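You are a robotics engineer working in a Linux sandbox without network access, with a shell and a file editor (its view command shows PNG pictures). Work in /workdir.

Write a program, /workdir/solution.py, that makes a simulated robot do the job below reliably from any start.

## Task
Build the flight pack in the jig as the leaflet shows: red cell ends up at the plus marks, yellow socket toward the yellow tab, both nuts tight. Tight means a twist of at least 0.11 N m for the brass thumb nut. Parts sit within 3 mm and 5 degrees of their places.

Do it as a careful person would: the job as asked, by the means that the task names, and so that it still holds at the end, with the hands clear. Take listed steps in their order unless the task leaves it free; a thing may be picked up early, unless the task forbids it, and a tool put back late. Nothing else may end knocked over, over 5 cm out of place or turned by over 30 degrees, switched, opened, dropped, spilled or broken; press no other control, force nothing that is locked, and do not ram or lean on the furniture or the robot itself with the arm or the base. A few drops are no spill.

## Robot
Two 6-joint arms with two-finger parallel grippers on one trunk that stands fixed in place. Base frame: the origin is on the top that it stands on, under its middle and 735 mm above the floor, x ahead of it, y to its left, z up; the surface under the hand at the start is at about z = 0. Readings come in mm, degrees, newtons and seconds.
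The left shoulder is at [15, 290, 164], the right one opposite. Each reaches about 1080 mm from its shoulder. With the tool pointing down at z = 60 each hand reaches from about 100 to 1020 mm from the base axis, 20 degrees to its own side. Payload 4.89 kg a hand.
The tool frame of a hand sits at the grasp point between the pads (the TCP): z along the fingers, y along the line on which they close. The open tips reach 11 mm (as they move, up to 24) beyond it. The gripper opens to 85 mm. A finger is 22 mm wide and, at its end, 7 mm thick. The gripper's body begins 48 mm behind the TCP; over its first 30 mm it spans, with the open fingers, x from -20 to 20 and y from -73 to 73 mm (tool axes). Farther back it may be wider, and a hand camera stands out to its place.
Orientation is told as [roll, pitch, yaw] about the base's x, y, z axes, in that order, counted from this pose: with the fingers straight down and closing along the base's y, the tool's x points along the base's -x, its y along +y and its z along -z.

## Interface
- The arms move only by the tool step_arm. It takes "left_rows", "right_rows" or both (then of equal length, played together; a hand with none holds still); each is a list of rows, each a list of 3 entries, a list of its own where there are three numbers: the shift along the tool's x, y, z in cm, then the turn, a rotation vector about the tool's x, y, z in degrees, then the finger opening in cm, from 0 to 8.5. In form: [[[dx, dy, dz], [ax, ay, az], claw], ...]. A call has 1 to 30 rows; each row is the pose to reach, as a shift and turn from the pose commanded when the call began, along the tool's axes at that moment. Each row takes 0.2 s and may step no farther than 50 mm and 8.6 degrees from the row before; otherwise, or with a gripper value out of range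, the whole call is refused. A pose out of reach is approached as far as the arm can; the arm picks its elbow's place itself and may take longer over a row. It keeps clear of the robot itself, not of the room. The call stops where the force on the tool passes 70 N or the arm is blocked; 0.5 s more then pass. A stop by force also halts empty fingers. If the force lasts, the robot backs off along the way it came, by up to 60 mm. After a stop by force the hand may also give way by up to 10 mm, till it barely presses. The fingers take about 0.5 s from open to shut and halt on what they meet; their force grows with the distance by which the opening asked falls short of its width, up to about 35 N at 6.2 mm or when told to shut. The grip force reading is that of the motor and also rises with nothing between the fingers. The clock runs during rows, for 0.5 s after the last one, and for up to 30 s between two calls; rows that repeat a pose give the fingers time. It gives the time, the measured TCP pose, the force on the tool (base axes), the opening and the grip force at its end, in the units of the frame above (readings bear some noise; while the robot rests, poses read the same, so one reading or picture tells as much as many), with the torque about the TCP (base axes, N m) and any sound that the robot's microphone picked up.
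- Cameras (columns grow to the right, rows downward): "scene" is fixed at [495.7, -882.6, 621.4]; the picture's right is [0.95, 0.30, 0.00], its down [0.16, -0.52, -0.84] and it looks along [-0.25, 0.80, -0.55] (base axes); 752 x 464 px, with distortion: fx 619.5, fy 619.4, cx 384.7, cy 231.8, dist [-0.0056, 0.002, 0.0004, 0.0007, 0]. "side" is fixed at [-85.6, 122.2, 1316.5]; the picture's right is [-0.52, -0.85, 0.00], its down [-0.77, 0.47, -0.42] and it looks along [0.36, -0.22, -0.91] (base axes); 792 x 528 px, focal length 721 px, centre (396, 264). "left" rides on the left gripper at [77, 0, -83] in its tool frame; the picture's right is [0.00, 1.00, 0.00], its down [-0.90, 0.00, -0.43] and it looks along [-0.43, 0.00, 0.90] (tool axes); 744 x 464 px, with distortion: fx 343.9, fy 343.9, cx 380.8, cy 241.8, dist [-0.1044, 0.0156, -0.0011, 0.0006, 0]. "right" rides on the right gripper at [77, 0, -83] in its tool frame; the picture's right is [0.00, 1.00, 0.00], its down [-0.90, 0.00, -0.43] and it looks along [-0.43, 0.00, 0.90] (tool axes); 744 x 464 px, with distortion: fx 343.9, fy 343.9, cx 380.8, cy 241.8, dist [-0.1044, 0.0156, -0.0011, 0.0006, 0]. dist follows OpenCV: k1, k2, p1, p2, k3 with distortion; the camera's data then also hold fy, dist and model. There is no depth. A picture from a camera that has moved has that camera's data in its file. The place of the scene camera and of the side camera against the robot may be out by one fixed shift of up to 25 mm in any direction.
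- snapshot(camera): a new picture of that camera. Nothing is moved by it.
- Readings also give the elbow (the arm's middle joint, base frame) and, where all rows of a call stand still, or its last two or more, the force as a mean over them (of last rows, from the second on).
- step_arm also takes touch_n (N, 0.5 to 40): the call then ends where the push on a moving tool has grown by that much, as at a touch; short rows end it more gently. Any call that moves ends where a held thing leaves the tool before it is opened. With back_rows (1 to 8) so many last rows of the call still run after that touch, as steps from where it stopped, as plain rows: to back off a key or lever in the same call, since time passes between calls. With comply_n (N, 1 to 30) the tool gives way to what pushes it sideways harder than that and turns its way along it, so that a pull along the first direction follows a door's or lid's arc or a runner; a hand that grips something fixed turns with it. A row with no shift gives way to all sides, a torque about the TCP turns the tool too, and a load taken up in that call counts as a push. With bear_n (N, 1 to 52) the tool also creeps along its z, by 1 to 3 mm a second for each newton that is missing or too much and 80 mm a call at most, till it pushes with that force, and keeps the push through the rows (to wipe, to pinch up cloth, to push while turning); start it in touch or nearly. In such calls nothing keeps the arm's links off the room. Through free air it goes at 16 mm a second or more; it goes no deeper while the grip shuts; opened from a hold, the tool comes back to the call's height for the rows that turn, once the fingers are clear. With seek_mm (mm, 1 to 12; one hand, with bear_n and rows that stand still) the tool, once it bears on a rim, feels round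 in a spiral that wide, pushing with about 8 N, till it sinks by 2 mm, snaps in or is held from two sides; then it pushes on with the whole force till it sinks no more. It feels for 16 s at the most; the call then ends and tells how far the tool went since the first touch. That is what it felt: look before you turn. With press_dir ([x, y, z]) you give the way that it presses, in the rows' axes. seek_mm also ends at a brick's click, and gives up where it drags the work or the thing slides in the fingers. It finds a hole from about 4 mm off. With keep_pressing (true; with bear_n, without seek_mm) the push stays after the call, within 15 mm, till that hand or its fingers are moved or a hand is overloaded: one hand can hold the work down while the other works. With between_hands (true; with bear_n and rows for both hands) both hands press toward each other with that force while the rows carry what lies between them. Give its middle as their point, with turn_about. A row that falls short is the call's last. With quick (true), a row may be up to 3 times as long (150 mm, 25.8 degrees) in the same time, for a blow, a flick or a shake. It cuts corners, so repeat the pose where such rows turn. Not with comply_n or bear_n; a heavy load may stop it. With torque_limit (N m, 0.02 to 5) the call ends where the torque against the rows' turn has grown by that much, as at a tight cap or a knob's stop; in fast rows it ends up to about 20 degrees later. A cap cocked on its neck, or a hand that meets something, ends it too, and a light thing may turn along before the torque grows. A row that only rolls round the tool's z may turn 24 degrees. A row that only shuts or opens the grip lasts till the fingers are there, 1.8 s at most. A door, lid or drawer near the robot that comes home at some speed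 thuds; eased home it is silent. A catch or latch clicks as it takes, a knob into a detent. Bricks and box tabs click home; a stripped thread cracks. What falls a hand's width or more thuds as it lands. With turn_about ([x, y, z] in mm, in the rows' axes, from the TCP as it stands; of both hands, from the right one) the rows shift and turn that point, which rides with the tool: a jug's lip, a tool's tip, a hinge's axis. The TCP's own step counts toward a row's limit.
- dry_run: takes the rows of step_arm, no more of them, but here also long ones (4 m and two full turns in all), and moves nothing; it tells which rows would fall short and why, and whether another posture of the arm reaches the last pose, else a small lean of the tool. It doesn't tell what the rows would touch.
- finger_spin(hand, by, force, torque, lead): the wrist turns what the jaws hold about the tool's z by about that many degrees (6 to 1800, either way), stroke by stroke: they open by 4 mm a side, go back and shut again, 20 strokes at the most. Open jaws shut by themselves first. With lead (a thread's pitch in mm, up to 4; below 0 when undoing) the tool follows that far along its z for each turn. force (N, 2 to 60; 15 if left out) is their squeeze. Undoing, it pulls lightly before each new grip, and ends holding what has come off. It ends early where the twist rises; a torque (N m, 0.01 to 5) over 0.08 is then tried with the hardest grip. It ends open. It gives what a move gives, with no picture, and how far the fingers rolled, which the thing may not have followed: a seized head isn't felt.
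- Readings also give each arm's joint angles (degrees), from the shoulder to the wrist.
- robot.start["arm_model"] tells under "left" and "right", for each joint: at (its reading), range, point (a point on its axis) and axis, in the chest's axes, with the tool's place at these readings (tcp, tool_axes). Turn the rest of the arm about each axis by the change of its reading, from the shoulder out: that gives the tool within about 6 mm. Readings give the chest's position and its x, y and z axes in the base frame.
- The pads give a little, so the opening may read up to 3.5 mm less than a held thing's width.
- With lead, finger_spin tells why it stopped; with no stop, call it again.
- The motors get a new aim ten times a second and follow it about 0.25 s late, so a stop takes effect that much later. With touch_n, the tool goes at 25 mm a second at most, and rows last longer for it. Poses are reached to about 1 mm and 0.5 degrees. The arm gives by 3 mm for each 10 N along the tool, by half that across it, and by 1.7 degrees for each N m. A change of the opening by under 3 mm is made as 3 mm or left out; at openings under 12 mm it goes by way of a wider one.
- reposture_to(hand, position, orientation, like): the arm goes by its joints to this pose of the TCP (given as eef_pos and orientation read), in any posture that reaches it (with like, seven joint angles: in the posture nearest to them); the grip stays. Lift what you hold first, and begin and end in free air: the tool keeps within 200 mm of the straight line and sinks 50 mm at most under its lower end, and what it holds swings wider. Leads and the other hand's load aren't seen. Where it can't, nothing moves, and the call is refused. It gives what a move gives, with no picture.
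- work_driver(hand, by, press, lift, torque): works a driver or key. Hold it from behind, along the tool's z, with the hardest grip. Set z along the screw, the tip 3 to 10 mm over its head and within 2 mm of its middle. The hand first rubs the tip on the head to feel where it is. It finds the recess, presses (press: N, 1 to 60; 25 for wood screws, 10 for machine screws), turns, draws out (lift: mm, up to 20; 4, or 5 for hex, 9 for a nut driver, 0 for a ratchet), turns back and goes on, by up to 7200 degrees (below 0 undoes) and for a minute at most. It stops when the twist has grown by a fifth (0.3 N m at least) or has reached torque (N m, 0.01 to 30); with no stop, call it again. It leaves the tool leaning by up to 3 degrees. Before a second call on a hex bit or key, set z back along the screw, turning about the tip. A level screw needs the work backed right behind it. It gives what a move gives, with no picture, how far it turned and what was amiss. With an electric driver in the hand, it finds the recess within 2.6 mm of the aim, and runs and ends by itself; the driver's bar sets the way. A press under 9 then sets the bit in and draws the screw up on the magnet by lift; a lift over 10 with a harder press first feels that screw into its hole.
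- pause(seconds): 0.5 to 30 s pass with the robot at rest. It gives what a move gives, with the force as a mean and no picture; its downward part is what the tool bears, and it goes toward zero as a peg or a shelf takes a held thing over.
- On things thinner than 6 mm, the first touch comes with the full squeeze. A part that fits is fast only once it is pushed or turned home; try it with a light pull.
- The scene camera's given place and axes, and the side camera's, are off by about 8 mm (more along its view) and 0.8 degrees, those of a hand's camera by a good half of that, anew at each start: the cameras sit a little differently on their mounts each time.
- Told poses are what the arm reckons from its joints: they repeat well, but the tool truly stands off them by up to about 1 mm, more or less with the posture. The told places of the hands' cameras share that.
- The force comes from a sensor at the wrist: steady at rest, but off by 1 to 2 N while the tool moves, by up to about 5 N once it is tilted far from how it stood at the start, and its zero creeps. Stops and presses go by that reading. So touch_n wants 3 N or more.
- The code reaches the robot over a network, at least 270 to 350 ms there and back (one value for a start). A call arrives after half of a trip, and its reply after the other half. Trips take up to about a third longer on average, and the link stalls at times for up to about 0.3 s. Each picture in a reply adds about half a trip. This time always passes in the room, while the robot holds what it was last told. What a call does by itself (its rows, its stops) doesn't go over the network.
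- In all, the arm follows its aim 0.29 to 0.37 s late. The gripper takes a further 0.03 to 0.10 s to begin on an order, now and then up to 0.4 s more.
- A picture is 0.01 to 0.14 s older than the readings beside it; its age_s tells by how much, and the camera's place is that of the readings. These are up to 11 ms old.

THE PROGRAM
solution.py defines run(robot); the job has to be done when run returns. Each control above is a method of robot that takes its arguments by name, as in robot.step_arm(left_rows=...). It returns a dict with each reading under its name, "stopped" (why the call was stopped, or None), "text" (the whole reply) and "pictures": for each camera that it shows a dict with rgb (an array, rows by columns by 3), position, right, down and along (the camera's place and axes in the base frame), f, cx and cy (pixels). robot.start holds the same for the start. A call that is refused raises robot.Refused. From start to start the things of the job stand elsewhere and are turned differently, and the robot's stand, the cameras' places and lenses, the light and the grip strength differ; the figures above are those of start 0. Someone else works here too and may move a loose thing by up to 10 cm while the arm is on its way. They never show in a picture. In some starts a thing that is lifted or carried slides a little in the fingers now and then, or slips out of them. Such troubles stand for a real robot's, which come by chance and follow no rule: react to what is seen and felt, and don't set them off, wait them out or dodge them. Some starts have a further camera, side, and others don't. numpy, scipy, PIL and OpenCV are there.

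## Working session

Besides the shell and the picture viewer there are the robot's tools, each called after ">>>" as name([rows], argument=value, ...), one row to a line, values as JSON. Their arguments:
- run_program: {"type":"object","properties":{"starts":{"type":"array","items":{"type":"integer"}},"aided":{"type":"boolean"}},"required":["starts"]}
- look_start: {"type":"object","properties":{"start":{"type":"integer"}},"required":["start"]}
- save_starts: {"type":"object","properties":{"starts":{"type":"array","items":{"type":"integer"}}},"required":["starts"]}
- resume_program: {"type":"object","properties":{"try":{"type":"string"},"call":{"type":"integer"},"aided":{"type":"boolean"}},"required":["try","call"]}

Start 0 reads:
time: 0.0
left_eef_pos: [550.9, 107.4, 287.9]
left_orientation: [0.0, 0.0, -0.1]
left_ft_force: [0.0, 0.0, 0.0]
left_ft_torque: [0.0, 0.0, 0.0]
left_opening: 85.2
left_finger_force: 0.2
left_joint angles: [19.2, 10.5, 0.0, 87.1, 97.6, 90.0, 19.1]
left_elbow: [131.0, 387.8, 582.1]
right_eef_pos: [581.5, -498.3, 313.6]
right_orientation: [0.0, 0.0, -0.1]
right_ft_force: [0.0, 0.0, 0.0]
right_ft_torque: [0.0, 0.0, 0.0]
right_opening: 85.2
right_finger_force: 0.1
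right_joint angles: [-23.3, 2.6, 0.0, 92.2, 94.8, 90.0, -23.2]
right_elbow: [80.9, -421.1, 589.0]
chest position: [0.1, -0.0, 164.0]
chest axes: [[1.0, 0.0, 0.0], [0.0, 1.0, 0.0], [0.0, 0.0, 1.0]]
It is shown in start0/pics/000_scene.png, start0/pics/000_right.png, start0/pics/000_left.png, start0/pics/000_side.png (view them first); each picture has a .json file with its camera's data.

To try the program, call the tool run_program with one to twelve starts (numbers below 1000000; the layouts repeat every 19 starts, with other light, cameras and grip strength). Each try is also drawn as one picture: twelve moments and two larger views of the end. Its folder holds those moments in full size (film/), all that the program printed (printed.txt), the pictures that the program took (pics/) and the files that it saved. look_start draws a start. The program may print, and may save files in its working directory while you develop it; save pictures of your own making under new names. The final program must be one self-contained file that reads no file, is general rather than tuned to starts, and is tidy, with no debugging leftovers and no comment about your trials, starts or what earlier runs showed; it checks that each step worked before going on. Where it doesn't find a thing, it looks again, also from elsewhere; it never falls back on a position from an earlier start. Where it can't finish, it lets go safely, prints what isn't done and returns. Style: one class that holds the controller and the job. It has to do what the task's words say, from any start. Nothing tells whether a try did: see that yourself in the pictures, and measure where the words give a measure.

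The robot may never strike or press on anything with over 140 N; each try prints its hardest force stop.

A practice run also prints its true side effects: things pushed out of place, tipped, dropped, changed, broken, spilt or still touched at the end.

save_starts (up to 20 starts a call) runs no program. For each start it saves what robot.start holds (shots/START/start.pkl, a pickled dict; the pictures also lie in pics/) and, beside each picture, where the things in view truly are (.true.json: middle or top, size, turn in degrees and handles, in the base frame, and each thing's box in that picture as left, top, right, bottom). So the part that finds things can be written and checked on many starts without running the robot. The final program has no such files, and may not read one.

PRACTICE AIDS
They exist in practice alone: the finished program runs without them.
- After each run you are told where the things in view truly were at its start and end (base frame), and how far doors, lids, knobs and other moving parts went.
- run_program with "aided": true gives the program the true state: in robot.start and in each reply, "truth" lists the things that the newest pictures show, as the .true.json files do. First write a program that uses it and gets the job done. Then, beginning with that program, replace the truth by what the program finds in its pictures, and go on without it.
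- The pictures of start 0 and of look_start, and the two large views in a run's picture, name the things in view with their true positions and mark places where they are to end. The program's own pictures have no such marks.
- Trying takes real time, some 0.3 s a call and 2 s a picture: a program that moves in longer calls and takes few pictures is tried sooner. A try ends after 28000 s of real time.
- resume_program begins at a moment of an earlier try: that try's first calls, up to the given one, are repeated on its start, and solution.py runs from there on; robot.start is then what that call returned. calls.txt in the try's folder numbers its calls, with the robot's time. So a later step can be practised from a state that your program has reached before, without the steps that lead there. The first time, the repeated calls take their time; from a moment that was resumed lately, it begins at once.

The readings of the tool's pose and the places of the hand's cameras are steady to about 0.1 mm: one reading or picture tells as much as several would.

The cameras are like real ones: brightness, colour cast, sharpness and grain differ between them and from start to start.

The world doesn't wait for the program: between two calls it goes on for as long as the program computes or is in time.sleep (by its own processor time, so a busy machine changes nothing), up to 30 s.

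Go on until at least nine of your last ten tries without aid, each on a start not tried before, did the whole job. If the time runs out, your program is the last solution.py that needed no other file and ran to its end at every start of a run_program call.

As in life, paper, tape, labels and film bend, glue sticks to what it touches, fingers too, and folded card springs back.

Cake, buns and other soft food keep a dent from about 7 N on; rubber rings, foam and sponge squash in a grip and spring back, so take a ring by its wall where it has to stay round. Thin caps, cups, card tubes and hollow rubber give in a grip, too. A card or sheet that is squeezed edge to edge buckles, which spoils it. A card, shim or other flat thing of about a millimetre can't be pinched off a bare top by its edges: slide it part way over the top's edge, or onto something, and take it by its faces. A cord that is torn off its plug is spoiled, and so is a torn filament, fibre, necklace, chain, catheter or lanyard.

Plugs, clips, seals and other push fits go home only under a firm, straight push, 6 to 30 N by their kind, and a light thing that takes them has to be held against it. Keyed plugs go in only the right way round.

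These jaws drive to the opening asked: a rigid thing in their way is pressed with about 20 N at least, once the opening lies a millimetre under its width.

```bash
cd /workdir; ls -laR . | head -60; nproc; free -g; python3 -c "import cv2, scipy, numpy; print(cv2.__version__, scipy.__version__, numpy.__version__)"; python3 --version
```

```text
.:
total 16
drwxr-xr-x  4 agent agent 4096 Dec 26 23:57 .
drwxr-xr-x 22 root  root  4096 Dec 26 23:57 ..
drwxr-xr-x  2 agent agent 4096 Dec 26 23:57 pics
drwxr-xr-x  3 agent agent 4096 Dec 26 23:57 start0

./pics:
total 8
drwxr-xr-x 2 agent agent 4096 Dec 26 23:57 .
drwxr-xr-x 4 agent agent 4096 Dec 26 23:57 ..

./start0:
total 12
drwxr-xr-x 3 agent agent 4096 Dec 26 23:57 .
drwxr-xr-x 4 agent agent 4096 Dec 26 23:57 ..
drwxr-xr-x 2 agent agent 4096 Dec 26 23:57 pics

./start0/pics:
total 1892
drwxr-xr-x 2 agent agent   4096 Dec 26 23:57 .
drwxr-xr-x 3 agent agent   4096 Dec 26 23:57 ..
-rw-r--r-- 1 agent agent    272 Jan  1  1970 000_left.json
-rw-r--r-- 1 agent agent 440900 Jan  1  1970 000_left.png
-rw-r--r-- 1 agent agent    272 Jan  1  1970 000_right.json
-rw-r--r-- 1 agent agent 350137 Jan  1  1970 000_right.png
-rw-r--r-- 1 agent agent    272 Jan  1  1970 000_scene.json
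-rw-r--r-- 1 agent agent 479766 Jan  1  1970 000_scene.png
-rw-r--r-- 1 agent agent    197 Jan  1  1970 000_side.json
-rw-r--r-- 1 agent agent 634645 Jan  1  1970 000_side.png
2
               total        used        free      shared  buff/cache   available
Mem:               3           0           3           0           0           3
Swap:              0           0           0
4.12.0 1.16.1 2.3.5
Python 3.13.15
```

View /workdir/start0/pics/000_scene.png

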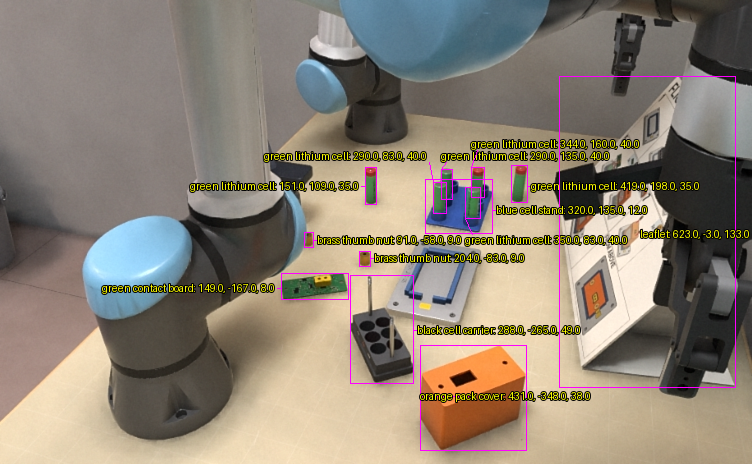

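View /workdir/start0/pics/000_right.png

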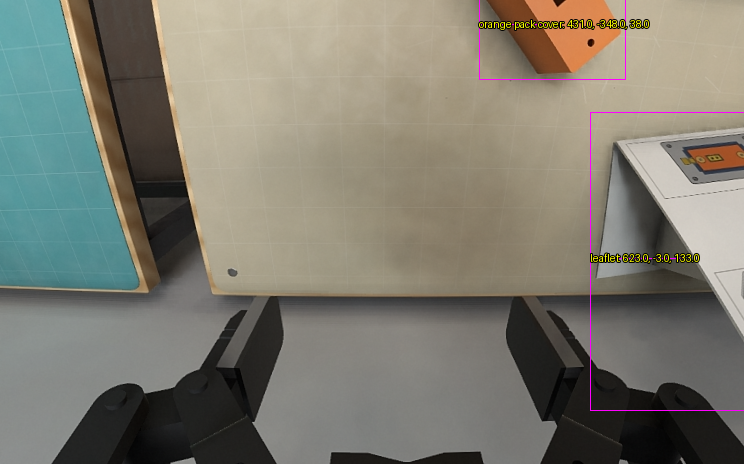

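View /workdir/start0/pics/000_left.png

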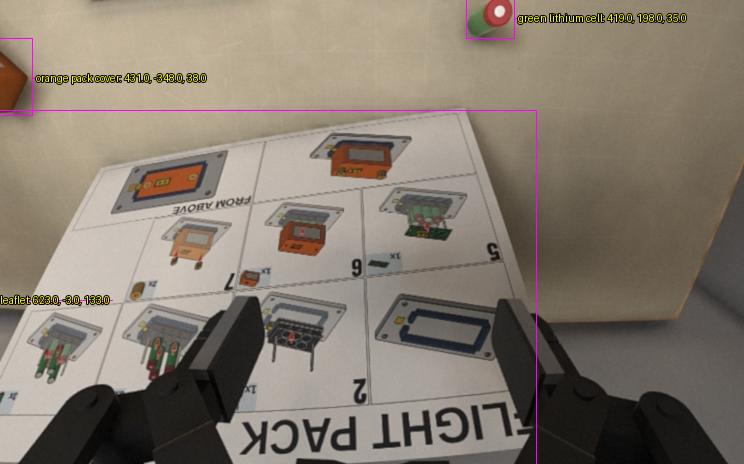

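View /workdir/start0/pics/000_side.png

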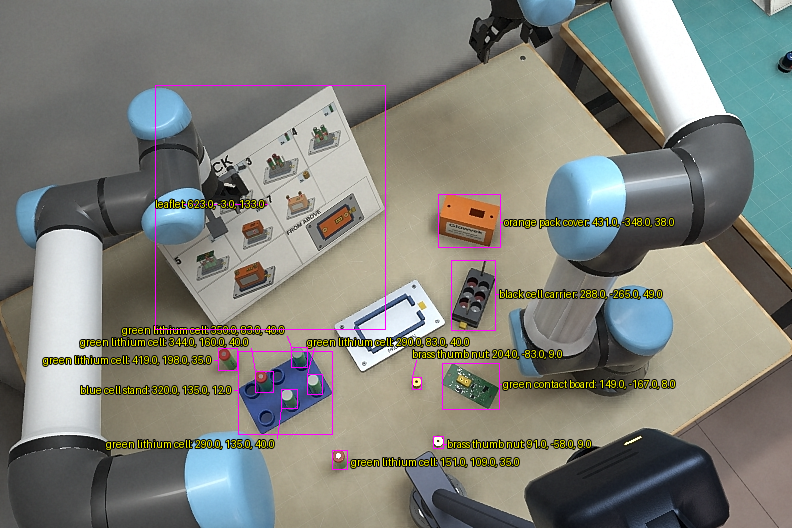

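>>> save_starts(starts=[0,1,2,3,4,5,6,7,8,9,10,11,12,13,14,15,16,17,18])

```text
shots/0: start.pkl, pics/000_scene.true.json, pics/000_right.true.json, pics/000_left.true.json, pics/000_side.true.json
shots/1: start.pkl, pics/000_scene.true.json, pics/000_right.true.json, pics/000_left.true.json, pics/000_side.true.json
shots/2: start.pkl, pics/000_scene.true.json, pics/000_right.true.json, pics/000_left.true.json, pics/000_side.true.json
shots/3: start.pkl, pics/000_scene.true.json, pics/000_right.true.json, pics/000_left.true.json, pics/000_side.true.json
shots/4: start.pkl, pics/000_scene.true.json, pics/000_right.true.json, pics/000_left.true.json, pics/000_side.true.json
shots/5: start.pkl, pics/000_scene.true.json, pics/000_right.true.json, pics/000_left.true.json, pics/000_side.true.json
shots/6: start.pkl, pics/000_scene.true.json, pics/000_right.true.json, pics/000_left.true.json, pics/000_side.true.json
shots/7: start.pkl, pics/000_scene.true.json, pics/000_right.true.json, pics/000_left.true.json, pics/000_side.true.json
shots/8: start.pkl, pics/000_scene.true.json, pics/000_right.true.json, pics/000_left.true.json, pics/000_side.true.json
shots/9: start.pkl, pics/000_scene.true.json, pics/000_right.true.json, pics/000_left.true.json, pics/000_side.true.json
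shots/10: start.pkl, pics/000_scene.true.json, pics/000_right.true.json, pics/000_left.true.json, pics/000_side.true.json
shots/11: start.pkl, pics/000_scene.true.json, pics/000_right.true.json, pics/000_left.true.json, pics/000_side.true.json
shots/12: start.pkl, pics/000_scene.true.json, pics/000_right.true.json, pics/000_left.true.json, pics/000_side.true.json
shots/13: start.pkl, pics/000_scene.true.json, pics/000_right.true.json, pics/000_left.true.json, pics/000_side.true.json
shots/14: start.pkl, pics/000_scene.true.json, pics/000_right.true.json, pics/000_left.true.json, pics/000_side.true.json
shots/15: start.pkl, pics/000_scene.true.json, pics/000_right.true.json, pics/000_left.true.json, pics/000_side.true.json
shots/16: start.pkl, pics/000_scene.true.json, pics/000_right.true.json, pics/000_left.true.json, pics/000_side.true.json
shots/17: start.pkl, pics/000_scene.true.json, pics/000_right.true.json, pics/000_left.true.json, pics/000_side.true.json
shots/18: start.pkl, pics/000_scene.true.json, pics/000_right.true.json, pics/000_left.true.json, pics/000_side.true.json
```

```bash
cd /workdir; cat start0/pics/*.json
```

```text
{"position": [472.3, 106.9, 370.4], "right": [0.0007, 1.0, 0.0002], "down": [0.9027, -0.0008, 0.4302], "along": [0.4302, -0.0001, -0.9027], "f": 343.9, "cx": 380.8, "cy": 241.8, "fy": 343.9, "dist": [-0.1044, 0.0156, -0.0011, 0.0006, 0], "model": "radial", "age_s": 0.047}{"position": [504.4, -498.7, 396.5], "right": [0.0002, 1.0, 0.0003], "down": [0.9031, -0.0003, 0.4295], "along": [0.4295, 0.0002, -0.9031], "f": 343.9, "cx": 380.8, "cy": 241.8, "fy": 343.9, "dist": [-0.1044, 0.0156, -0.0011, 0.0006, 0], "model": "radial", "age_s": 0.036}{"position": [495.7, -882.6, 621.4], "right": [0.9547, 0.2974, 0.0], "down": [0.1635, -0.5248, -0.8354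], "along": [-0.2485, 0.7976, -0.5497], "f": 619.5, "cx": 384.7, "cy": 231.8, "fy": 619.4, "dist": [-0.0056, 0.002, 0.0004, 0.0007, 0], "model": "radial", "age_s": 0.079}{"position": [-85.6, 122.2, 1316.5], "right": [-0.5204, -0.8539, 0.0], "down": [-0.7744, 0.4719, -0.4215], "along": [0.3599, -0.2193, -0.9068], "f": 721.0, "cx": 396.0, "cy": 264.0, "age_s": 0.101}
```

```bash
cd /workdir; ls shots/0 shots/0/pics; python3 -c "
import json,pickle
for c in ['scene','side','left','right']:
    print(c); d=json.load(open(f'shots/0/pics/000_{c}.true.json'))
    print(json.dumps(d)[:5000] if c=='side' else json.dumps(d)[:600])
s=pickle.load(open('shots/0/start.pkl','rb'))
for k,v in s.items():
    if k=='pictures':
        for c,p in v.items(): print(c,{a:(b.shape if a=='rgb' else b) for a,b in p.items()})
    else: print(k,':',v)
"
```

```text
shots/0:
pics
start.pkl

shots/0/pics:
000_left.json
000_left.png
000_left.true.json
000_right.json
000_right.png
000_right.true.json
000_scene.json
000_scene.png
000_scene.true.json
000_side.json
000_side.png
000_side.true.json
scene
{"time_s": 0.0, "things": [{"name": "black cell carrier", "centre": [288.0, -265.0, 49.0], "size": [121.0, 55.0, 98.0], "yaw": 127.0, "tilt": 0, "foot_top_z": [0.0, 98.0], "box": [350, 275, 413, 383]}, {"name": "green contact board", "centre": [149.0, -167.0, 8.0], "size": [100.0, 46.0, 16.0], "yaw": 29.0, "tilt": 0, "foot_top_z": [0.0, 16.0], "box": [281, 273, 348, 299]}, {"name": "orange pack cover", "centre": [431.0, -348.0, 38.0], "size": [110.0, 55.0, 75.0], "yaw": -137.0, "tilt": 0, "foot_top_z": [0.0, 75.0], "box": [420, 345, 526, 450]}, {"name": "green lithium cell", "centre": [151.0, 
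side
{"time_s": 0.0, "things": [{"name": "black cell carrier", "centre": [288.0, -265.0, 49.0], "size": [121.0, 55.0, 98.0], "yaw": 127.0, "tilt": 0, "foot_top_z": [0.0, 98.0], "box": [451, 260, 495, 330]}, {"name": "green contact board", "centre": [149.0, -167.0, 8.0], "size": [100.0, 46.0, 16.0], "yaw": 29.0, "tilt": 0, "foot_top_z": [0.0, 16.0], "box": [442, 363, 499, 409]}, {"name": "orange pack cover", "centre": [431.0, -348.0, 38.0], "size": [110.0, 55.0, 75.0], "yaw": -137.0, "tilt": 0, "foot_top_z": [0.0, 75.0], "box": [438, 194, 500, 247]}, {"name": "green lithium cell", "centre": [151.0, 109.0, 35.0], "size": [21.0, 21.0, 70.0], "yaw": 49.0, "tilt": 0, "foot_top_z": [0.0, 70.0], "box": [332, 450, 347, 469]}, {"name": "green lithium cell", "centre": [290.0, 135.0, 40.0], "size": [21.0, 21.0, 70.0], "yaw": -40.0, "tilt": 180, "foot_top_z": [5.0, 75.0], "box": [281, 389, 297, 408]}, {"name": "green lithium cell", "centre": [344.0, 160.0, 40.0], "size": [21.0, 21.0, 70.0], "yaw": 89.0, "tilt": 0, "foot_top_z": [5.0, 75.0], "box": [255, 371, 273, 392]}, {"name": "green lithium cell", "centre": [290.0, 83.0, 40.0], "size": [21.0, 21.0, 70.0], "yaw": 60.0, "tilt": 180, "foot_top_z": [5.0, 75.0], "box": [307, 374, 322, 394]}, {"name": "green lithium cell", "centre": [419.0, 198.0, 35.0], "size": [21.0, 21.0, 70.0], "yaw": -68.0, "tilt": 0, "foot_top_z": [0.0, 70.0], "box": [218, 348, 237, 370]}, {"name": "green lithium cell", "centre": [350.0, 83.0, 40.0], "size": [21.0, 21.0, 70.0], "yaw": 160.0, "tilt": 180, "foot_top_z": [5.0, 75.0], "box": [291, 347, 307, 367]}, {"name": "brass thumb nut", "centre": [91.0, -58.0, 9.0], "size": [18.0, 18.0, 18.0], "yaw": -19.0, "tilt": 0, "foot_top_z": [0.0, 18.0], "box": [433, 436, 443, 448]}, {"name": "brass thumb nut", "centre":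 [204.0, -83.0, 9.0], "size": [18.0, 18.0, 18.0], "yaw": 125.0, "tilt": 0, "foot_top_z": [0.0, 18.0], "box": [412, 377, 421, 389]}, {"name": "leaflet", "centre": [623.0, -3.0, 133.0], "size": [420.0, 193.0, 265.0], "yaw": -82.0, "tilt": 0, "foot_top_z": [0.0, 265.0], "box": [155, 85, 385, 329]}, {"name": "blue cell stand", "centre": [320.0, 135.0, 12.0], "size": [150.0, 100.0, 23.0], "yaw": -90.0, "tilt": 0, "foot_top_z": [0.0, 23.0], "box": [238, 351, 332, 434]}]}
left
{"time_s": 0.0, "things": [{"name": "black cell carrier", "centre": [288.0, -265.0, 49.0], "size": [121.0, 55.0, 98.0], "yaw": 127.0, "tilt": 0, "foot_top_z": [0.0, 98.0]}, {"name": "green contact board", "centre": [149.0, -167.0, 8.0], "size": [100.0, 46.0, 16.0], "yaw": 29.0, "tilt": 0, "foot_top_z": [0.0, 16.0]}, {"name": "orange pack cover", "centre": [431.0, -348.0, 38.0], "size": [110.0, 55.0, 75.0], "yaw": -137.0, "tilt": 0, "foot_top_z": [0.0, 75.0], "box": [-14, 38, 32, 115]}, {"name": "green lithium cell", "centre": [151.0, 109.0, 35.0], "size": [21.0, 21.0, 70.0], "yaw": 49.0, "tilt
right
{"time_s": 0.0, "things": [{"name": "black cell carrier", "centre": [288.0, -265.0, 49.0], "size": [121.0, 55.0, 98.0], "yaw": 127.0, "tilt": 0, "foot_top_z": [0.0, 98.0]}, {"name": "green contact board", "centre": [149.0, -167.0, 8.0], "size": [100.0, 46.0, 16.0], "yaw": 29.0, "tilt": 0, "foot_top_z": [0.0, 16.0]}, {"name": "orange pack cover", "centre": [431.0, -348.0, 38.0], "size": [110.0, 55.0, 75.0], "yaw": -137.0, "tilt": 0, "foot_top_z": [0.0, 75.0], "box": [479, -26, 625, 79]}, {"name": "green lithium cell", "centre": [151.0, 109.0, 35.0], "size": [21.0, 21.0, 70.0], "yaw": 49.0, "til
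stopped : None
text : time: 0.0
left_eef_pos: [550.9, 107.4, 287.9]
left_orientation: [0.0, 0.0, -0.1]
left_ft_force: [0.0, 0.0, 0.0]
left_ft_torque: [0.0, 0.0, 0.0]
left_opening: 85.2
left_finger_force: 0.2
left_joint angles: [19.2, 10.5, 0.0, 87.1, 97.6, 90.0, 19.1]
left_elbow: [131.0, 387.8, 582.1]
right_eef_pos: [581.5, -498.3, 313.6]
right_orientation: [0.0, 0.0, -0.1]
right_ft_force: [0.0, 0.0, 0.0]
right_ft_torque: [0.0, 0.0, 0.0]
right_opening: 85.2
right_finger_force: 0.1
right_joint angles: [-23.3, 2.6, 0.0, 92.2, 94.8, 90.0, -23.2]
right_elbow: [80.9, -421.1, 589.0]
chest position: [0.1, -0.0, 164.0]
chest axes: [[1.0, 0.0, 0.0], [0.0, 1.0, 0.0], [0.0, 0.0, 1.0]]
time : 0.0
left_eef_pos : [550.9, 107.4, 287.9]
left_orientation : [0.0, 0.0, -0.1]
left_ft_force : [0.0, 0.0, 0.0]
left_ft_torque : [0.0, 0.0, 0.0]
left_opening : 85.2
left_finger_force : 0.2
left_joint angles : [19.2, 10.5, 0.0, 87.1, 97.6, 90.0, 19.1]
left_elbow : [131.0, 387.8, 582.1]
right_eef_pos : [581.5, -498.3, 313.6]
right_orientation : [0.0, 0.0, -0.1]
right_ft_force : [0.0, 0.0, 0.0]
right_ft_torque : [0.0, 0.0, 0.0]
right_opening : 85.2
right_finger_force : 0.1
right_joint angles : [-23.3, 2.6, 0.0, 92.2, 94.8, 90.0, -23.2]
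right_elbow : [80.9, -421.1, 589.0]
chest position : [0.1, -0.0, 164.0]
chest axes : [[1.0, 0.0, 0.0], [0.0, 1.0, 0.0], [0.0, 0.0, 1.0]]
scene {'position': array([ 495.7, -882.6,  621.4]), 'right': array([0.9547, 0.2974, 0.    ]), 'down': array([ 0.1635, -0.5248, -0.8354]), 'along': array([-0.2485,  0.7976, -0.5497]), 'f': 619.5, 'cx': 384.7, 'cy': 231.8, 'fy': 619.4, 'dist': array([-0.0056,  0.002 ,  0.0004,  0.0007,  0.    ]), 'model': 'radial', 'age_s': 0.079, 'rgb': (464, 752, 3)}
right {'position': array([ 504.4, -498.7,  396.5]), 'right': array([2.e-04, 1.e+00, 3.e-04]), 'down': array([ 9.031e-01, -3.000e-04,  4.295e-01]), 'along': array([ 4.295e-01,  2.000e-04, -9.031e-01]), 'f': 343.9, 'cx': 380.8, 'cy': 241.8, 'fy': 343.9, 'dist': array([-0.1044,  0.0156, -0.0011,  0.0006,  0.    ]), 'model': 'radial', 'age_s': 0.036, 'rgb': (464, 744, 3)}
left {'position': array([472.3, 106.9, 370.4]), 'right': array([7.e-04, 1.e+00, 2.e-04]), 'down': array([ 9.027e-01, -8.000e-04,  4.302e-01]), 'along': array([ 4.302e-01, -1.000e-04, -9.027e-01]), 'f': 343.9, 'cx': 380.8, 'cy': 241.8, 'fy': 343.9, 'dist': array([-0.1044,  0.0156, -0.0011,  0.0006,  0.    ]), 'model': 'radial', 'age_s': 0.047, 'rgb': (464, 744, 3)}
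side {'position': array([ -85.6,  122.2, 1316.5]), 'right': array([-0.5204, -0.8539,  0.    ]), 'down': array([-0.7744,  0.4719, -0.4215]), 'along': array([ 0.3599, -0.2193, -0.9068]), 'f': 721.0, 'cx': 396.0, 'cy': 264.0, 'age_s': 0.101, 'rgb': (528, 792, 3)}
arm_model : {'left': {'at': [19.17, 10.52, 0.0, 87.07, 97.62, 90.0, 19.07], 'range': [[-170.0, 170.0], [-95.0, 112.0], [0.0, 0.0], [2.0, 164.0], [-66.0, 273.0], [-170.0, 170.0], [-175.0, 175.0]], 'point': [[60.0, 420.0, 0.0], [14.7, 289.7, 0.0], [14.7, 289.7, 0.0], [131.0, 387.9, 417.9], [498.0, 260.3, 366.1], [456.3, 140.3, 366.1], [550.8, 107.5, 266.1]], 'axis': [[0.0, 0.0, -1.0], [0.3284, 0.9445, 0.0], [0.0, 0.0, 0.0], [0.3284, 0.9445, 0.0], [-0.3284, -0.9445, 0.0], [0.9445, -0.3284, 0.0004], [-0.0004, 0.0001, 1.0]], 'slides': [False, False, False, False, False, False, False], 'tcp': [550.9, 107.5, 124.1], 'tool_axes': [[-1.0, 0.0018, -0.0004], [0.0018, 1.0, -0.0001], [0.0004, -0.0001, -1.0]]}, 'right': {'at': [-23.25, 2.63, 0.0, 92.15, 94.75, 90.0, -23.19], 'range': [[-170.0, 170.0], [-95.0, 112.0], [0.0, 0.0], [2.0, 164.0], [-66.0, 273.0], [-170.0, 170.0], [-175.0, 175.0]], 'point': [[60.0, -420.0, 0.0], [114.5, -293.2, 0.0], [114.5, -293.2, 0.0], [80.7, -421.3, 424.6], [439.6, -575.5, 391.9], [489.7, -458.8, 391.9], [581.6, -498.3, 291.8]], 'axis': [[0.0, 0.0, 1.0], [0.3948, 0.9188, 0.0], [0.0, 0.0, 0.0], [0.3948, 0.9188, 0.0], [-0.3948, -0.9188, 0.0], [-0.9188, 0.3948, 0.0005], [-0.0005, 0.0002, -1.0]], 'slides': [False, False, False, False, False, False, False], 'tcp': [581.5, -498.2, 149.8], 'tool_axes': [[-1.0, 0.0011, 0.0005], [0.0011, 1.0, 0.0002], [-0.0005, 0.0002, -1.0]]}}
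```

```bash
cd /workdir; mkdir -p v; python3 -c "
import json,pickle
from PIL import Image
import numpy as np
for s in range(19):
    d=json.load(open(f'shots/{s}/pics/000_scene.true.json'))
    st=pickle.load(open(f'shots/{s}/start.pkl','rb'))
    print('==',s, st['left_eef_pos'],st['left_orientation'],st['right_eef_pos'],st['right_orientation'], st['chest position'], st['pictures']['scene']['position'], st['pictures']['side']['position'])
    for t in d['things']:
        print('   ',t['name'][:22].ljust(22),t['centre'],t['size'],t['yaw'],t['tilt'])
" > v/layouts.txt; head -120 v/layouts.txt
```

```text
== 0 [550.9, 107.4, 287.9] [0.0, 0.0, -0.1] [581.5, -498.3, 313.6] [0.0, 0.0, -0.1] [0.1, -0.0, 164.0] [ 495.7 -882.6  621.4] [ -85.6  122.2 1316.5]
    black cell carrier     [288.0, -265.0, 49.0] [121.0, 55.0, 98.0] 127.0 0
    green contact board    [149.0, -167.0, 8.0] [100.0, 46.0, 16.0] 29.0 0
    orange pack cover      [431.0, -348.0, 38.0] [110.0, 55.0, 75.0] -137.0 0
    green lithium cell     [151.0, 109.0, 35.0] [21.0, 21.0, 70.0] 49.0 0
    green lithium cell     [290.0, 135.0, 40.0] [21.0, 21.0, 70.0] -40.0 180
    green lithium cell     [344.0, 160.0, 40.0] [21.0, 21.0, 70.0] 89.0 0
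    green lithium cell     [290.0, 83.0, 40.0] [21.0, 21.0, 70.0] 60.0 180
    green lithium cell     [419.0, 198.0, 35.0] [21.0, 21.0, 70.0] -68.0 0
    green lithium cell     [350.0, 83.0, 40.0] [21.0, 21.0, 70.0] 160.0 180
    brass thumb nut        [91.0, -58.0, 9.0] [18.0, 18.0, 18.0] -19.0 0
    brass thumb nut        [204.0, -83.0, 9.0] [18.0, 18.0, 18.0] 125.0 0
    leaflet                [623.0, -3.0, 133.0] [420.0, 193.0, 265.0] -82.0 0
    blue cell stand        [320.0, 135.0, 12.0] [150.0, 100.0, 23.0] -90.0 0
== 1 [545.6, 130.4, 250.3] [0.0, 0.0, 0.0] [520.1, -419.5, 339.2] [-0.1, 0.0, 0.0] [0.0, -0.1, 164.1] [ 389.2 -836.   622.9] [-105.   -83.9 1399.7]
    black cell carrier     [137.0, -144.0, 49.0] [121.0, 55.0, 98.0] -170.0 0
    green contact board    [455.0, -191.0, 8.0] [100.0, 46.0, 16.0] 135.0 0
    orange pack cover      [390.0, -352.0, 38.0] [110.0, 55.0, 75.0] 61.0 0
    green lithium cell     [348.0, 289.0, 35.0] [21.0, 21.0, 70.0] 43.0 0
    green lithium cell     [255.0, 123.0, 40.0] [21.0, 21.0, 70.0] -42.0 180
    green lithium cell     [470.0, 106.0, 35.0] [21.0, 21.0, 70.0] -76.0 0
    green lithium cell     [253.0, 71.0, 40.0] [21.0, 21.0, 70.0] 58.0 180
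    green lithium cell     [324.0, 231.0, 10.0] [21.0, 21.0, 70.0] 177.0 90
    green lithium cell     [313.0, 69.0, 40.0] [21.0, 21.0, 70.0] 158.0 180
    brass thumb nut        [261.0, -88.0, 9.0] [18.0, 18.0, 18.0] -151.0 0
    brass thumb nut        [189.0, -36.0, 9.0] [18.0, 18.0, 18.0] -123.0 0
    leaflet                [639.0, -102.0, 133.0] [420.0, 193.0, 265.0] -94.0 0
    blue cell stand        [285.0, 122.0, 12.0] [150.0, 100.0, 23.0] -92.0 0
== 2 [564.8, 376.0, 335.9] [-0.1, 0.0, -0.1] [577.6, -196.5, 314.1] [0.0, 0.0, -0.1] [0.1, 0.1, 164.0] [  28.7  -49.2 1016.4] [ 546.6 -227.2 1348.3]
    black cell carrier     [253.0, -118.0, 49.0] [121.0, 55.0, 98.0] 7.0 0
    green contact board    [227.0, -223.0, 8.0] [100.0, 46.0, 16.0] 70.0 0
    orange pack cover      [548.0, -292.0, 38.0] [110.0, 55.0, 75.0] 173.0 0
    green lithium cell     [221.0, 408.0, 35.0] [21.0, 21.0, 70.0] 132.0 0
    green lithium cell     [217.0, 292.0, 40.0] [21.0, 21.0, 70.0] -50.0 180
    green lithium cell     [276.0, 281.0, 40.0] [21.0, 21.0, 70.0] 0.0 0
    green lithium cell     [207.0, 241.0, 40.0] [21.0, 21.0, 70.0] 50.0 180
    green lithium cell     [473.0, 413.0, 35.0] [21.0, 21.0, 70.0] -58.0 0
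    green lithium cell     [267.0, 230.0, 40.0] [21.0, 21.0, 70.0] 150.0 180
    brass thumb nut        [276.0, 36.0, 9.0] [18.0, 18.0, 18.0] 171.0 0
    brass thumb nut        [320.0, -49.0, 9.0] [18.0, 18.0, 18.0] 70.0 0
    leaflet                [609.0, 157.0, 133.0] [420.0, 193.0, 265.0] -87.0 0
== 3 [639.5, 102.5, 250.0] [0.0, 0.0, 0.0] [621.5, -429.8, 329.9] [0.0, 0.0, 0.0] [0.1, 0.1, 164.0] [ 258.  -834.2  708.9] [ 96.2 -55.  998.6]
    black cell carrier     [227.0, -222.0, 49.0] [121.0, 55.0, 98.0] -61.0 0
    green contact board    [426.0, -455.0, 8.0] [100.0, 46.0, 16.0] -142.0 0
    orange pack cover      [358.0, -276.0, 38.0] [110.0, 55.0, 75.0] 22.0 0
    green lithium cell     [174.0, 155.0, 35.0] [21.0, 21.0, 70.0] 172.0 0
    green lithium cell     [304.0, 101.0, 40.0] [21.0, 21.0, 70.0] -62.0 180
    green lithium cell     [360.0, 79.0, 40.0] [21.0, 21.0, 70.0] -12.0 0
    green lithium cell     [285.0, 53.0, 40.0] [21.0, 21.0, 70.0] 38.0 180
    green lithium cell     [544.0, 119.0, 35.0] [21.0, 21.0, 70.0] 135.0 0
    green lithium cell     [340.0, 31.0, 40.0] [21.0, 21.0, 70.0] 138.0 180
    brass thumb nut        [214.0, -25.0, 9.0] [18.0, 18.0, 18.0] 3.0 0
    brass thumb nut        [164.0, 15.0, 9.0] [18.0, 18.0, 18.0] -101.0 0
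    leaflet                [628.0, -153.0, 133.0] [420.0, 193.0, 265.0] -92.0 0
    blue cell stand        [332.0, 90.0, 12.0] [150.0, 100.0, 23.0] -112.0 0
== 4 [575.0, 308.0, 317.8] [0.0, 0.0, 0.0] [587.2, -321.5, 270.4] [0.0, 0.0, -0.2] [-0.0, -0.1, 164.0] [ 239.6 -796.1  615. ] [  37.6   27.5 1082.1]
    black cell carrier     [108.0, -136.0, 49.0] [121.0, 55.0, 98.0] -88.0 0
    green contact board    [292.0, -225.0, 8.0] [100.0, 46.0, 16.0] 132.0 0
    orange pack cover      [469.0, -186.0, 38.0] [110.0, 55.0, 75.0] 135.0 0
    green lithium cell     [426.0, 334.0, 35.0] [21.0, 21.0, 70.0] 106.0 0
    green lithium cell     [270.0, 183.0, 40.0] [21.0, 21.0, 70.0] -25.0 180
    green lithium cell     [524.0, 139.0, 35.0] [21.0, 21.0, 70.0] -49.0 0
    green lithium cell     [284.0, 133.0, 40.0] [21.0, 21.0, 70.0] 75.0 180
    green lithium cell     [403.0, 239.0, 35.0] [21.0, 21.0, 70.0] -155.0 0
    green lithium cell     [342.0, 148.0, 40.0] [21.0, 21.0, 70.0] 175.0 180
    brass thumb nut        [215.0, 38.0, 9.0] [18.0, 18.0, 18.0] 98.0 0
    brass thumb nut        [247.0, -107.0, 9.0] [18.0, 18.0, 18.0] -56.0 0
    leaflet                [675.0, -12.0, 133.0] [420.0, 193.0, 265.0] -88.0 0
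    blue cell stand        [299.0, 191.0, 12.0] [150.0, 100.0, 23.0] -75.0 0
== 5 [494.7, 371.4, 310.6] [0.0, 0.0, 0.0] [558.4, -51.4, 247.3] [0.0, 0.0, -0.1] [0.2, 0.2, 164.1] [ 261.3 -658.8  667.1] [ 136.2   93.7 1087.8]
    black cell carrier     [123.0, -185.0, 49.0] [121.0, 55.0, 98.0] -167.0 0
    green contact board    [433.0, -153.0, 8.0] [100.0, 46.0, 16.0] -17.0 0
    orange pack cover      [282.0, -183.0, 38.0] [110.0, 55.0, 75.0] -89.0 0
    green lithium cell     [254.0, 445.0, 35.0] [21.0, 21.0, 70.0] -128.0 0
    green lithium cell     [233.0, 299.0, 40.0] [21.0, 21.0, 70.0] -38.0 180
    green lithium cell     [478.0, 361.0, 35.0] [21.0, 21.0, 70.0] 130.0 0
    green lithium cell     [235.0, 247.0, 40.0] [21.0, 21.0, 70.0] 62.0 180
    green lithium cell     [360.0, 359.0, 35.0] [21.0, 21.0, 70.0] -48.0 0
    green lithium cell     [295.0, 249.0, 40.0] [21.0, 21.0, 70.0] 162.0 180
    brass thumb nut        [195.0, 107.0, 9.0] [18.0, 18.0, 18.0] -155.0 0
    brass thumb nut        [315.0, 61.0, 9.0] [18.0, 18.0, 18.0] -136.0 0
    leaflet                [650.0, 4.0, 133.0] [420.0, 193.0, 265.0] -79.0 0
    blue cell stand        [263.0, 300.0, 12.0] [150.0, 100.0, 23.0] -88.0 0
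== 6 [652.5, 336.2, 268.6] [0.0, 0.0, -0.1] [610.6, -301.7, 271.4] [0.0, 0.0, -0.1] [-0.1, -0.2, 163.8] [-216.   297.8  936.5] [-151.4 -129.4 1395.6]
    black cell carrier     [105.0, -144.0, 49.0] [121.0, 55.0, 98.0] 103.0 0
    green contact board    [271.0, -176.0, 8.0] [100.0, 46.0, 16.0] 15.0 0
    orange pack cover      [376.0, -217.0, 38.0] [110.0, 55.0, 75.0] 91.0 0
    green lithium cell     [178.0, 165.0, 35.0] [21.0, 21.0, 70.0] 165.0 0
    green lithium cell     [306.0, 160.0, 40.0] [21.0, 21.0, 70.0] -39.0 180
    green lithium cell     [502.0, 142.0, 35.0] [21.0, 21.0, 70.0] 54.0 0
    green lithium cell     [308.0, 108.0, 40.0] [21.0, 21.0, 70.0] 61.0 180
    green lithium cell     [542.0, 239.0, 35.0] [21.0, 21.0, 70.0] -27.0 0
    green lithium cell     [368.0, 109.0, 40.0] [21.0, 21.0, 70.0] 161.0 180
    brass thumb nut        [261.0, 57.0, 9.0] [18.0, 18.0, 18.0] 155.0 0
    brass thumb nut        [302.0, 6.0, 9.0] [18.0, 18.0, 18.0] -111.0 0
    leaflet                [660.0, -158.0, 133.0] [420.0, 193.0, 265.0] -75.0 0
    blue cell stand        [336.0, 161.0, 12.0] [150.0, 100.0, 23.0] -89.0 0
== 7 [508.5, 468.8, 261.9] [0.0, -0.1, 0.0] [559.1, -45.3, 263.7] [0.0, 0.0, -0.1] [-0.0, -0.1, 163.9] [ 167.4 -460.3  862.5] [ 113.6  176.6 1039.4]
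    black cell carrier     [202.0, 81.0, 49.0] [121.0, 55.0, 98.0] 126.0 0
    green contact board    [371.0, -157.0, 8.0] [100.0, 46.0, 16.0] 155.0 0
    orange pack cover      [570.0, -241.0, 38.0] [110.0, 55.0, 75.0] -62.0 0
    green lithium cell     [278.0, 325.0, 40.0] [21.0, 21.0, 70.0] -126.0 0
    green lithium cell     [247.0, 282.0, 40.0] [21.0, 21.0, 70.0] -76.0 180
    green lithium cell     [434.0, 179.0, 35.0] [21.0, 21.0, 70.0] 72.0 0
    green lithium cell     [217.0, 240.0, 40.0] [21.0, 21.0, 70.0] 24.0 180
    green lithium cell     [493.0, 299.0, 35.0] [21.0, 21.0, 70.0] -59.0 0
    green lithium cell     [265.0, 205.0, 40.0] [21.0, 21.0, 70.0] 124.0 180
    brass thumb nut        [386.0, 180.0, 9.0] [18.0, 18.0, 18.0] 17.0 0
    brass thumb nut        [313.0, 144.0, 9.0] [18.0, 18.0, 18.0] 53.0 0
    leaflet                [694.0, 132.0, 133.0] [420.0, 193.0, 265.0] -85.0 0
    blue cell stand        [271.0, 265.0, 12.0] [150.0, 100.0, 23.0] -126.0 0
== 8 [560.6, 34.1, 311.2] [0.0, -0.1, 0.0] [563.3, -523.8, 256.5] [0.0, 0.1, 0.1] [-0.0, 0.3, 163.9] [ 213.8 -897.2  644.2] [ 163.9 -164.5 1042.2]
    black cell carrier     [225.0, -266.0, 49.0] [121.0, 55.0, 98.0] -98.0 0
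    green contact board    [439.0, -321.0, 8.0] [100.0, 46.0, 16.0] -115.0 0
    orange pack cover      [518.0, -476.0, 38.0] [110.0, 55.0, 75.0] 61.0 0
    green lithium cell     [443.0, 192.0, 35.0] [21.0, 21.0, 70.0] 155.0 0
    green lithium cell     [340.0, 85.0, 40.0] [21.0, 21.0, 70.0] -40.0 180
    green lithium cell     [506.0, -44.0, 35.0] [21.0, 21.0, 70.0] 26.0 0
    green lithium cell     [340.0, 33.0, 40.0] [21.0, 21.0, 70.0] 60.0 180
    green lithium cell     [481.0, 16.0, 35.0] [21.0, 21.0, 70.0] -167.0 0
```

```bash
cd /workdir; python3 -c "
from PIL import Image
import numpy as np
for cam in ['scene','side','left','right']:
  for k,(a,b) in enumerate([(0,6),(6,12),(12,19)]):
    ims=[Image.open(f'shots/{s}/pics/000_{cam}.png') for s in range(a,b)]
    W=max(i.width for i in ims);H=max(i.height for i in ims)
    n=len(ims); cols=3 if n>6 else 2
    M=Image.new('RGB',(W*cols,H*((n+cols-1)//cols)))
    for i,im in enumerate(ims): M.paste(im,((i%cols)*W,(i//cols)*H))
    M.save(f'v/m_{cam}_{k}.png'); print(cam,[i.size for i in ims])
"
```

```text
scene [(752, 464), (752, 464), (752, 464), (752, 464), (752, 464), (752, 464)]
scene [(752, 464), (752, 464), (752, 464), (752, 464), (752, 464), (752, 464)]
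scene [(752, 464), (752, 464), (752, 464), (752, 464), (752, 464), (752, 464), (752, 464)]
side [(792, 528), (792, 528), (792, 528), (792, 528), (792, 528), (792, 528)]
side [(792, 528), (792, 528), (792, 528), (792, 528), (792, 528), (792, 528)]
side [(792, 528), (792, 528), (792, 528), (792, 528), (792, 528), (792, 528), (792, 528)]
left [(744, 464), (744, 464), (744, 464), (744, 464), (744, 464), (744, 464)]
left [(744, 464), (744, 464), (744, 464), (744, 464), (744, 464), (744, 464)]
left [(744, 464), (744, 464), (744, 464), (744, 464), (744, 464), (744, 464), (744, 464)]
right [(744, 464), (744, 464), (744, 464), (744, 464), (744, 464), (744, 464)]
right [(744, 464), (744, 464), (744, 464), (744, 464), (744, 464), (744, 464)]
right [(744, 464), (744, 464), (744, 464), (744, 464), (744, 464), (744, 464), (744, 464)]
```

```bash
cd /workdir; sed -n 121,300p v/layouts.txt | sed -e 's/\[21.0, 21.0, 70.0\]//; s/\[18.0, 18.0, 18.0\]//; s/\.0//g; s/green lithium //; s/  */ /g'
```

```text
 cell [400, 33, 40] 160 180
 brass thumb nut [262, -136, 9] 91 0
 brass thumb nut [286, -97, 9] -91 0
 leaflet [718, -89, 133] [420, 193, 265] -90 0
 blue cell stand [370, 85, 12] [150, 100, 23] -90 0
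== 9 [496.9, 259.5, 348.3] [0, 0.1, 0] [539.6, -153.3, 272.9] [0, 0, -0.1] [-0.1, 0, 164.1] [-71.6 -9.6 986.4] [ 188.2 -429.5 1315.1]
 black cell carrier [211, -86, 49] [121, 55, 98] 125 0
 green contact board [382, -198, 8] [100, 46, 16] 139 0
 orange pack cover [434, -356, 38] [110, 55, 75] -33 0
 cell [223, 271, 40] 111 0
 cell [164, 226, 40] -77 180
 cell [302, 221, 35] -76 0
 cell [133, 184, 40] 23 180
 cell [282, 345, 35] -5 0
 cell [181, 148, 40] 123 180
 brass thumb nut [146, 11, 9] 113 0
 brass thumb nut [216, 67, 9] -166 0
 leaflet [639, 6, 133] [420, 193, 265] -89 0
== 10 [643.5, 161.9, 257.4] [0, 0, 0] [559.2, -309.3, 266.5] [0, 0, 0] [0.1, -0.1, 164] [ 135.3 -63.6 1007.8] [467.7 414. 845.4]
 black cell carrier [207, -179, 49] [121, 55, 98] 23 0
 green contact board [301, -341, 8] [100, 46, 16] -66 0
 orange pack cover [473, -82, 38] [110, 55, 75] 85 0
 cell [277, 156, 35] -91 0
 cell [329, 69, 40] -36 180
 cell [476, 118, 35] -28 0
 cell [333, 17, 40] 64 180
 cell [383, 234, 35] -84 0
 cell [392, 22, 40] 164 180
 brass thumb nut [315, -59, 9] 86 0
 brass thumb nut [218, -68, 9] 74 0
 leaflet [638, -223, 133] [420, 193, 265] -90 0
 blue cell stand [358, 71, 12] [150, 100, 23] -86 0
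== 11 [526.3, 194.2, 309.6] [0, 0, -0.1] [319.1, -221.6, 261.2] [0, 0, 0] [0.1, 0, 164.1] [ 128.6 -739.7 635.9] [ 158.9 -12.3 1034.9]
 black cell carrier [158, -301, 49] [121, 55, 98] 157 0
 green contact board [494, -152, 8] [100, 46, 16] -46 0
 orange pack cover [478, -306, 38] [110, 55, 75] -91 0
 cell [344, 279, 10] -2 90
 cell [325, 166, 40] -45 180
 cell [487, 176, 35] 63 0
 cell [321, 114, 40] 55 180
 cell [380, 276, 10] -1 90
 cell [381, 109, 40] 155 180
 brass thumb nut [316, -76, 9] -80 0
 brass thumb nut [247, -15, 9] -167 0
 blue cell stand [355, 164, 12] [150, 100, 23] -95 0
 leaflet [701, -30, 133] [420, 193, 265] -94 0
== 12 [623.8, 236.4, 298.5] [0, 0, -0.1] [518.6, -214.1, 261.5] [0, 0, 0] [0.3, -0.2, 164.2] [ -31.6 -714.8 629.6] [-16.1 56.1 984. ]
 black cell carrier [209, -148, 49] [121, 55, 98] 139 0
 green contact board [391, -220, 8] [100, 46, 16] -32 0
 orange pack cover [454, -376, 38] [110, 55, 75] 104 0
 cell [438, 231, 10] -104 90
 cell [238, 211, 40] -48 180
 cell [362, 267, 10] 96 90
 cell [231, 159, 40] 52 180
 cell [469, 322, 35] 158 0
 cell [290, 151, 40] 152 180
 brass thumb nut [232, 4, 9] 16 0
 brass thumb nut [271, -11, 9] -116 0
 leaflet [615, -4, 133] [420, 193, 265] -102 0
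== 13 [481, 289.1, 318] [0, 0, 0] [526.7, -192.8, 293.5] [0, 0, 0] [-0, -0.2, 164] [ 218.9 -654.8 687. ] [122.7 -45.4 977. ]
 black cell carrier [428, -64, 49] [121, 55, 98] -113 0
 green contact board [304, -280, 8] [100, 46, 16] 67 0
 orange pack cover [452, -232, 38] [110, 55, 75] 173 0
 cell [224, 181, 35] -84 0
 cell [296, 231, 40] -42 180
 cell [457, 134, 35] -117 0
 cell [294, 179, 40] 58 180
 cell [242, 231, 35] 30 0
 cell [354, 177, 40] 158 180
 brass thumb nut [165, 81, 9] -146 0
 brass thumb nut [213, -103, 9] 111 0
 leaflet [609, 119, 133] [420, 193, 265] -91 0
 blue cell stand [326, 230, 12] [150, 100, 23] -92 0
== 14 [552.3, 377, 264.8] [0, 0, 0] [548.8, -116.2, 267.6] [0.1, 0, 0] [0, -0, 164.2] [ 43. -574.7 600.5] [ 52.2 107.5 943. ]
 black cell carrier [334, -136, 49] [121, 55, 98] 102 0
 green contact board [477, 47, 8] [100, 46, 16] 114 0
 orange pack cover [526, -237, 38] [110, 55, 75] -137 0
 cell [233, 174, 35] -164 0
 cell [355, 266, 40] -33 180
 cell [541, 217, 35] 82 0
 cell [362, 214, 40] 67 180
 cell [486, 397, 35] -166 0
 cell [422, 222, 40] 167 180
 brass thumb nut [242, -13, 9] 70 0
 brass thumb nut [276, 70, 9] 86 0
 leaflet [700, 85, 133] [420, 193, 265] -87 0
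 blue cell stand [385, 270, 12] [150, 100, 23] -83 0
== 15 [534.5, 337, 255.9] [0, 0, 0.1] [543.6, -140.2, 333.8] [0, 0, -0.1] [-0, -0.1, 164] [ 184.2 -656.4 578.2] [ 38.5 -7.5 988.6]
 black cell carrier [152, -18, 49] [121, 55, 98] -13 0
 green contact board [162, -230, 8] [100, 46, 16] -48 0
 orange pack cover [430, -122, 38] [110, 55, 75] -152 0
 cell [296, 425, 35] -156 0
 cell [289, 213, 40] -26 180
 cell [453, 216, 35] -117 0
 cell [301, 162, 40] 74 180
 cell [307, 366, 35] -68 0
 cell [360, 177, 40] 174 180
 brass thumb nut [173, 50, 9] 78 0
 brass thumb nut [211, 72, 9] 30 0
 leaflet [681, 80, 133] [420, 193, 265] -83 0
 blue cell stand [318, 220, 12] [150, 100, 23] -76 0
== 16 [564.8, 360.1, 286.6] [-0.1, 0, 0] [536.4, -164.3, 324.3] [0.1, -0.1, -0.1] [0, -0.1, 164] [ 194.9 -953.4 778.6] [ 134.4 69.6 1013.3]
 black cell carrier [258, -175, 49] [121, 55, 98] -127 0
 green contact board [442, -36, 8] [100, 46, 16] 174 0
 orange pack cover [448, -185, 38] [110, 55, 75] 135 0
 cell [244, 380, 35] -14 0
 cell [195, 198, 40] -11 180
 cell [304, 352, 35] 41 0
 cell [220, 153, 40] 89 180
 cell [223, 273, 40] 139 0
 cell [273, 182, 40] -171 180
 brass thumb nut [230, 47, 9] -17 0
 brass thumb nut [151, -77, 9] 37 0
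 leaflet [633, -8, 133] [420, 193, 265] -89 0
== 17 [553.7, 90.2, 293.4] [0, 0, 0] [529.8, -290.8, 253.7] [0, 0, 0] [-0.2, 0.1, 164.1] [ 622.6 -1017.8 756.1] [ 68.3 -150.8 951.5]
 black cell carrier [256, -215, 49] [121, 55, 98] -25 0
 green contact board [472, -341, 8] [100, 46, 16] 122 0
 orange pack cover [486, -173, 38] [110, 55, 75] -81 0
 cell [173, 208, 11] 34 90
 cell [240, 105, 40] -19 180
 cell [296, 126, 40] 31 0
 cell [258, 56, 40] 81 180
 cell [412, 37, 35] 109 0
 cell [314, 77, 40] -179 180
 brass thumb nut [189, -100, 9] 111 0
 brass thumb nut [359, -207, 9] 171 0
 leaflet [659, -18, 133] [420, 193, 265] -84 0
 blue cell stand [268, 115, 12] [150, 100, 23] -69 0
== 18 [666, 394.8, 311.9] [0, 0, 0] [530.5, -183.9, 269.8] [0, 0, 0] [-0, -0.3, 164] [ 180.5 -690.9 662. ] [ 47. -315.2 1330.5]
 black cell carrier [525, -285, 49] [121, 55, 98] 3 0
 green contact board [264, -109, 8] [100, 46, 16] 128 0
 orange pack cover [499, 16, 38] [110, 55, 75] -3 0
 cell [261, 289, 35] -106 0
 cell [333, 245, 40] -44 180
 cell [534, 247, 35] 121 0
 cell [329, 193, 40] 56 180
 cell [364, 364, 35] 130 0
 cell [389, 188, 40] 156 180
 brass thumb nut [187, 138, 9] -94 0
 brass thumb nut [291, -12, 9] 2 0
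 leaflet [715, 49, 133] [420, 193, 265] -90 0
```

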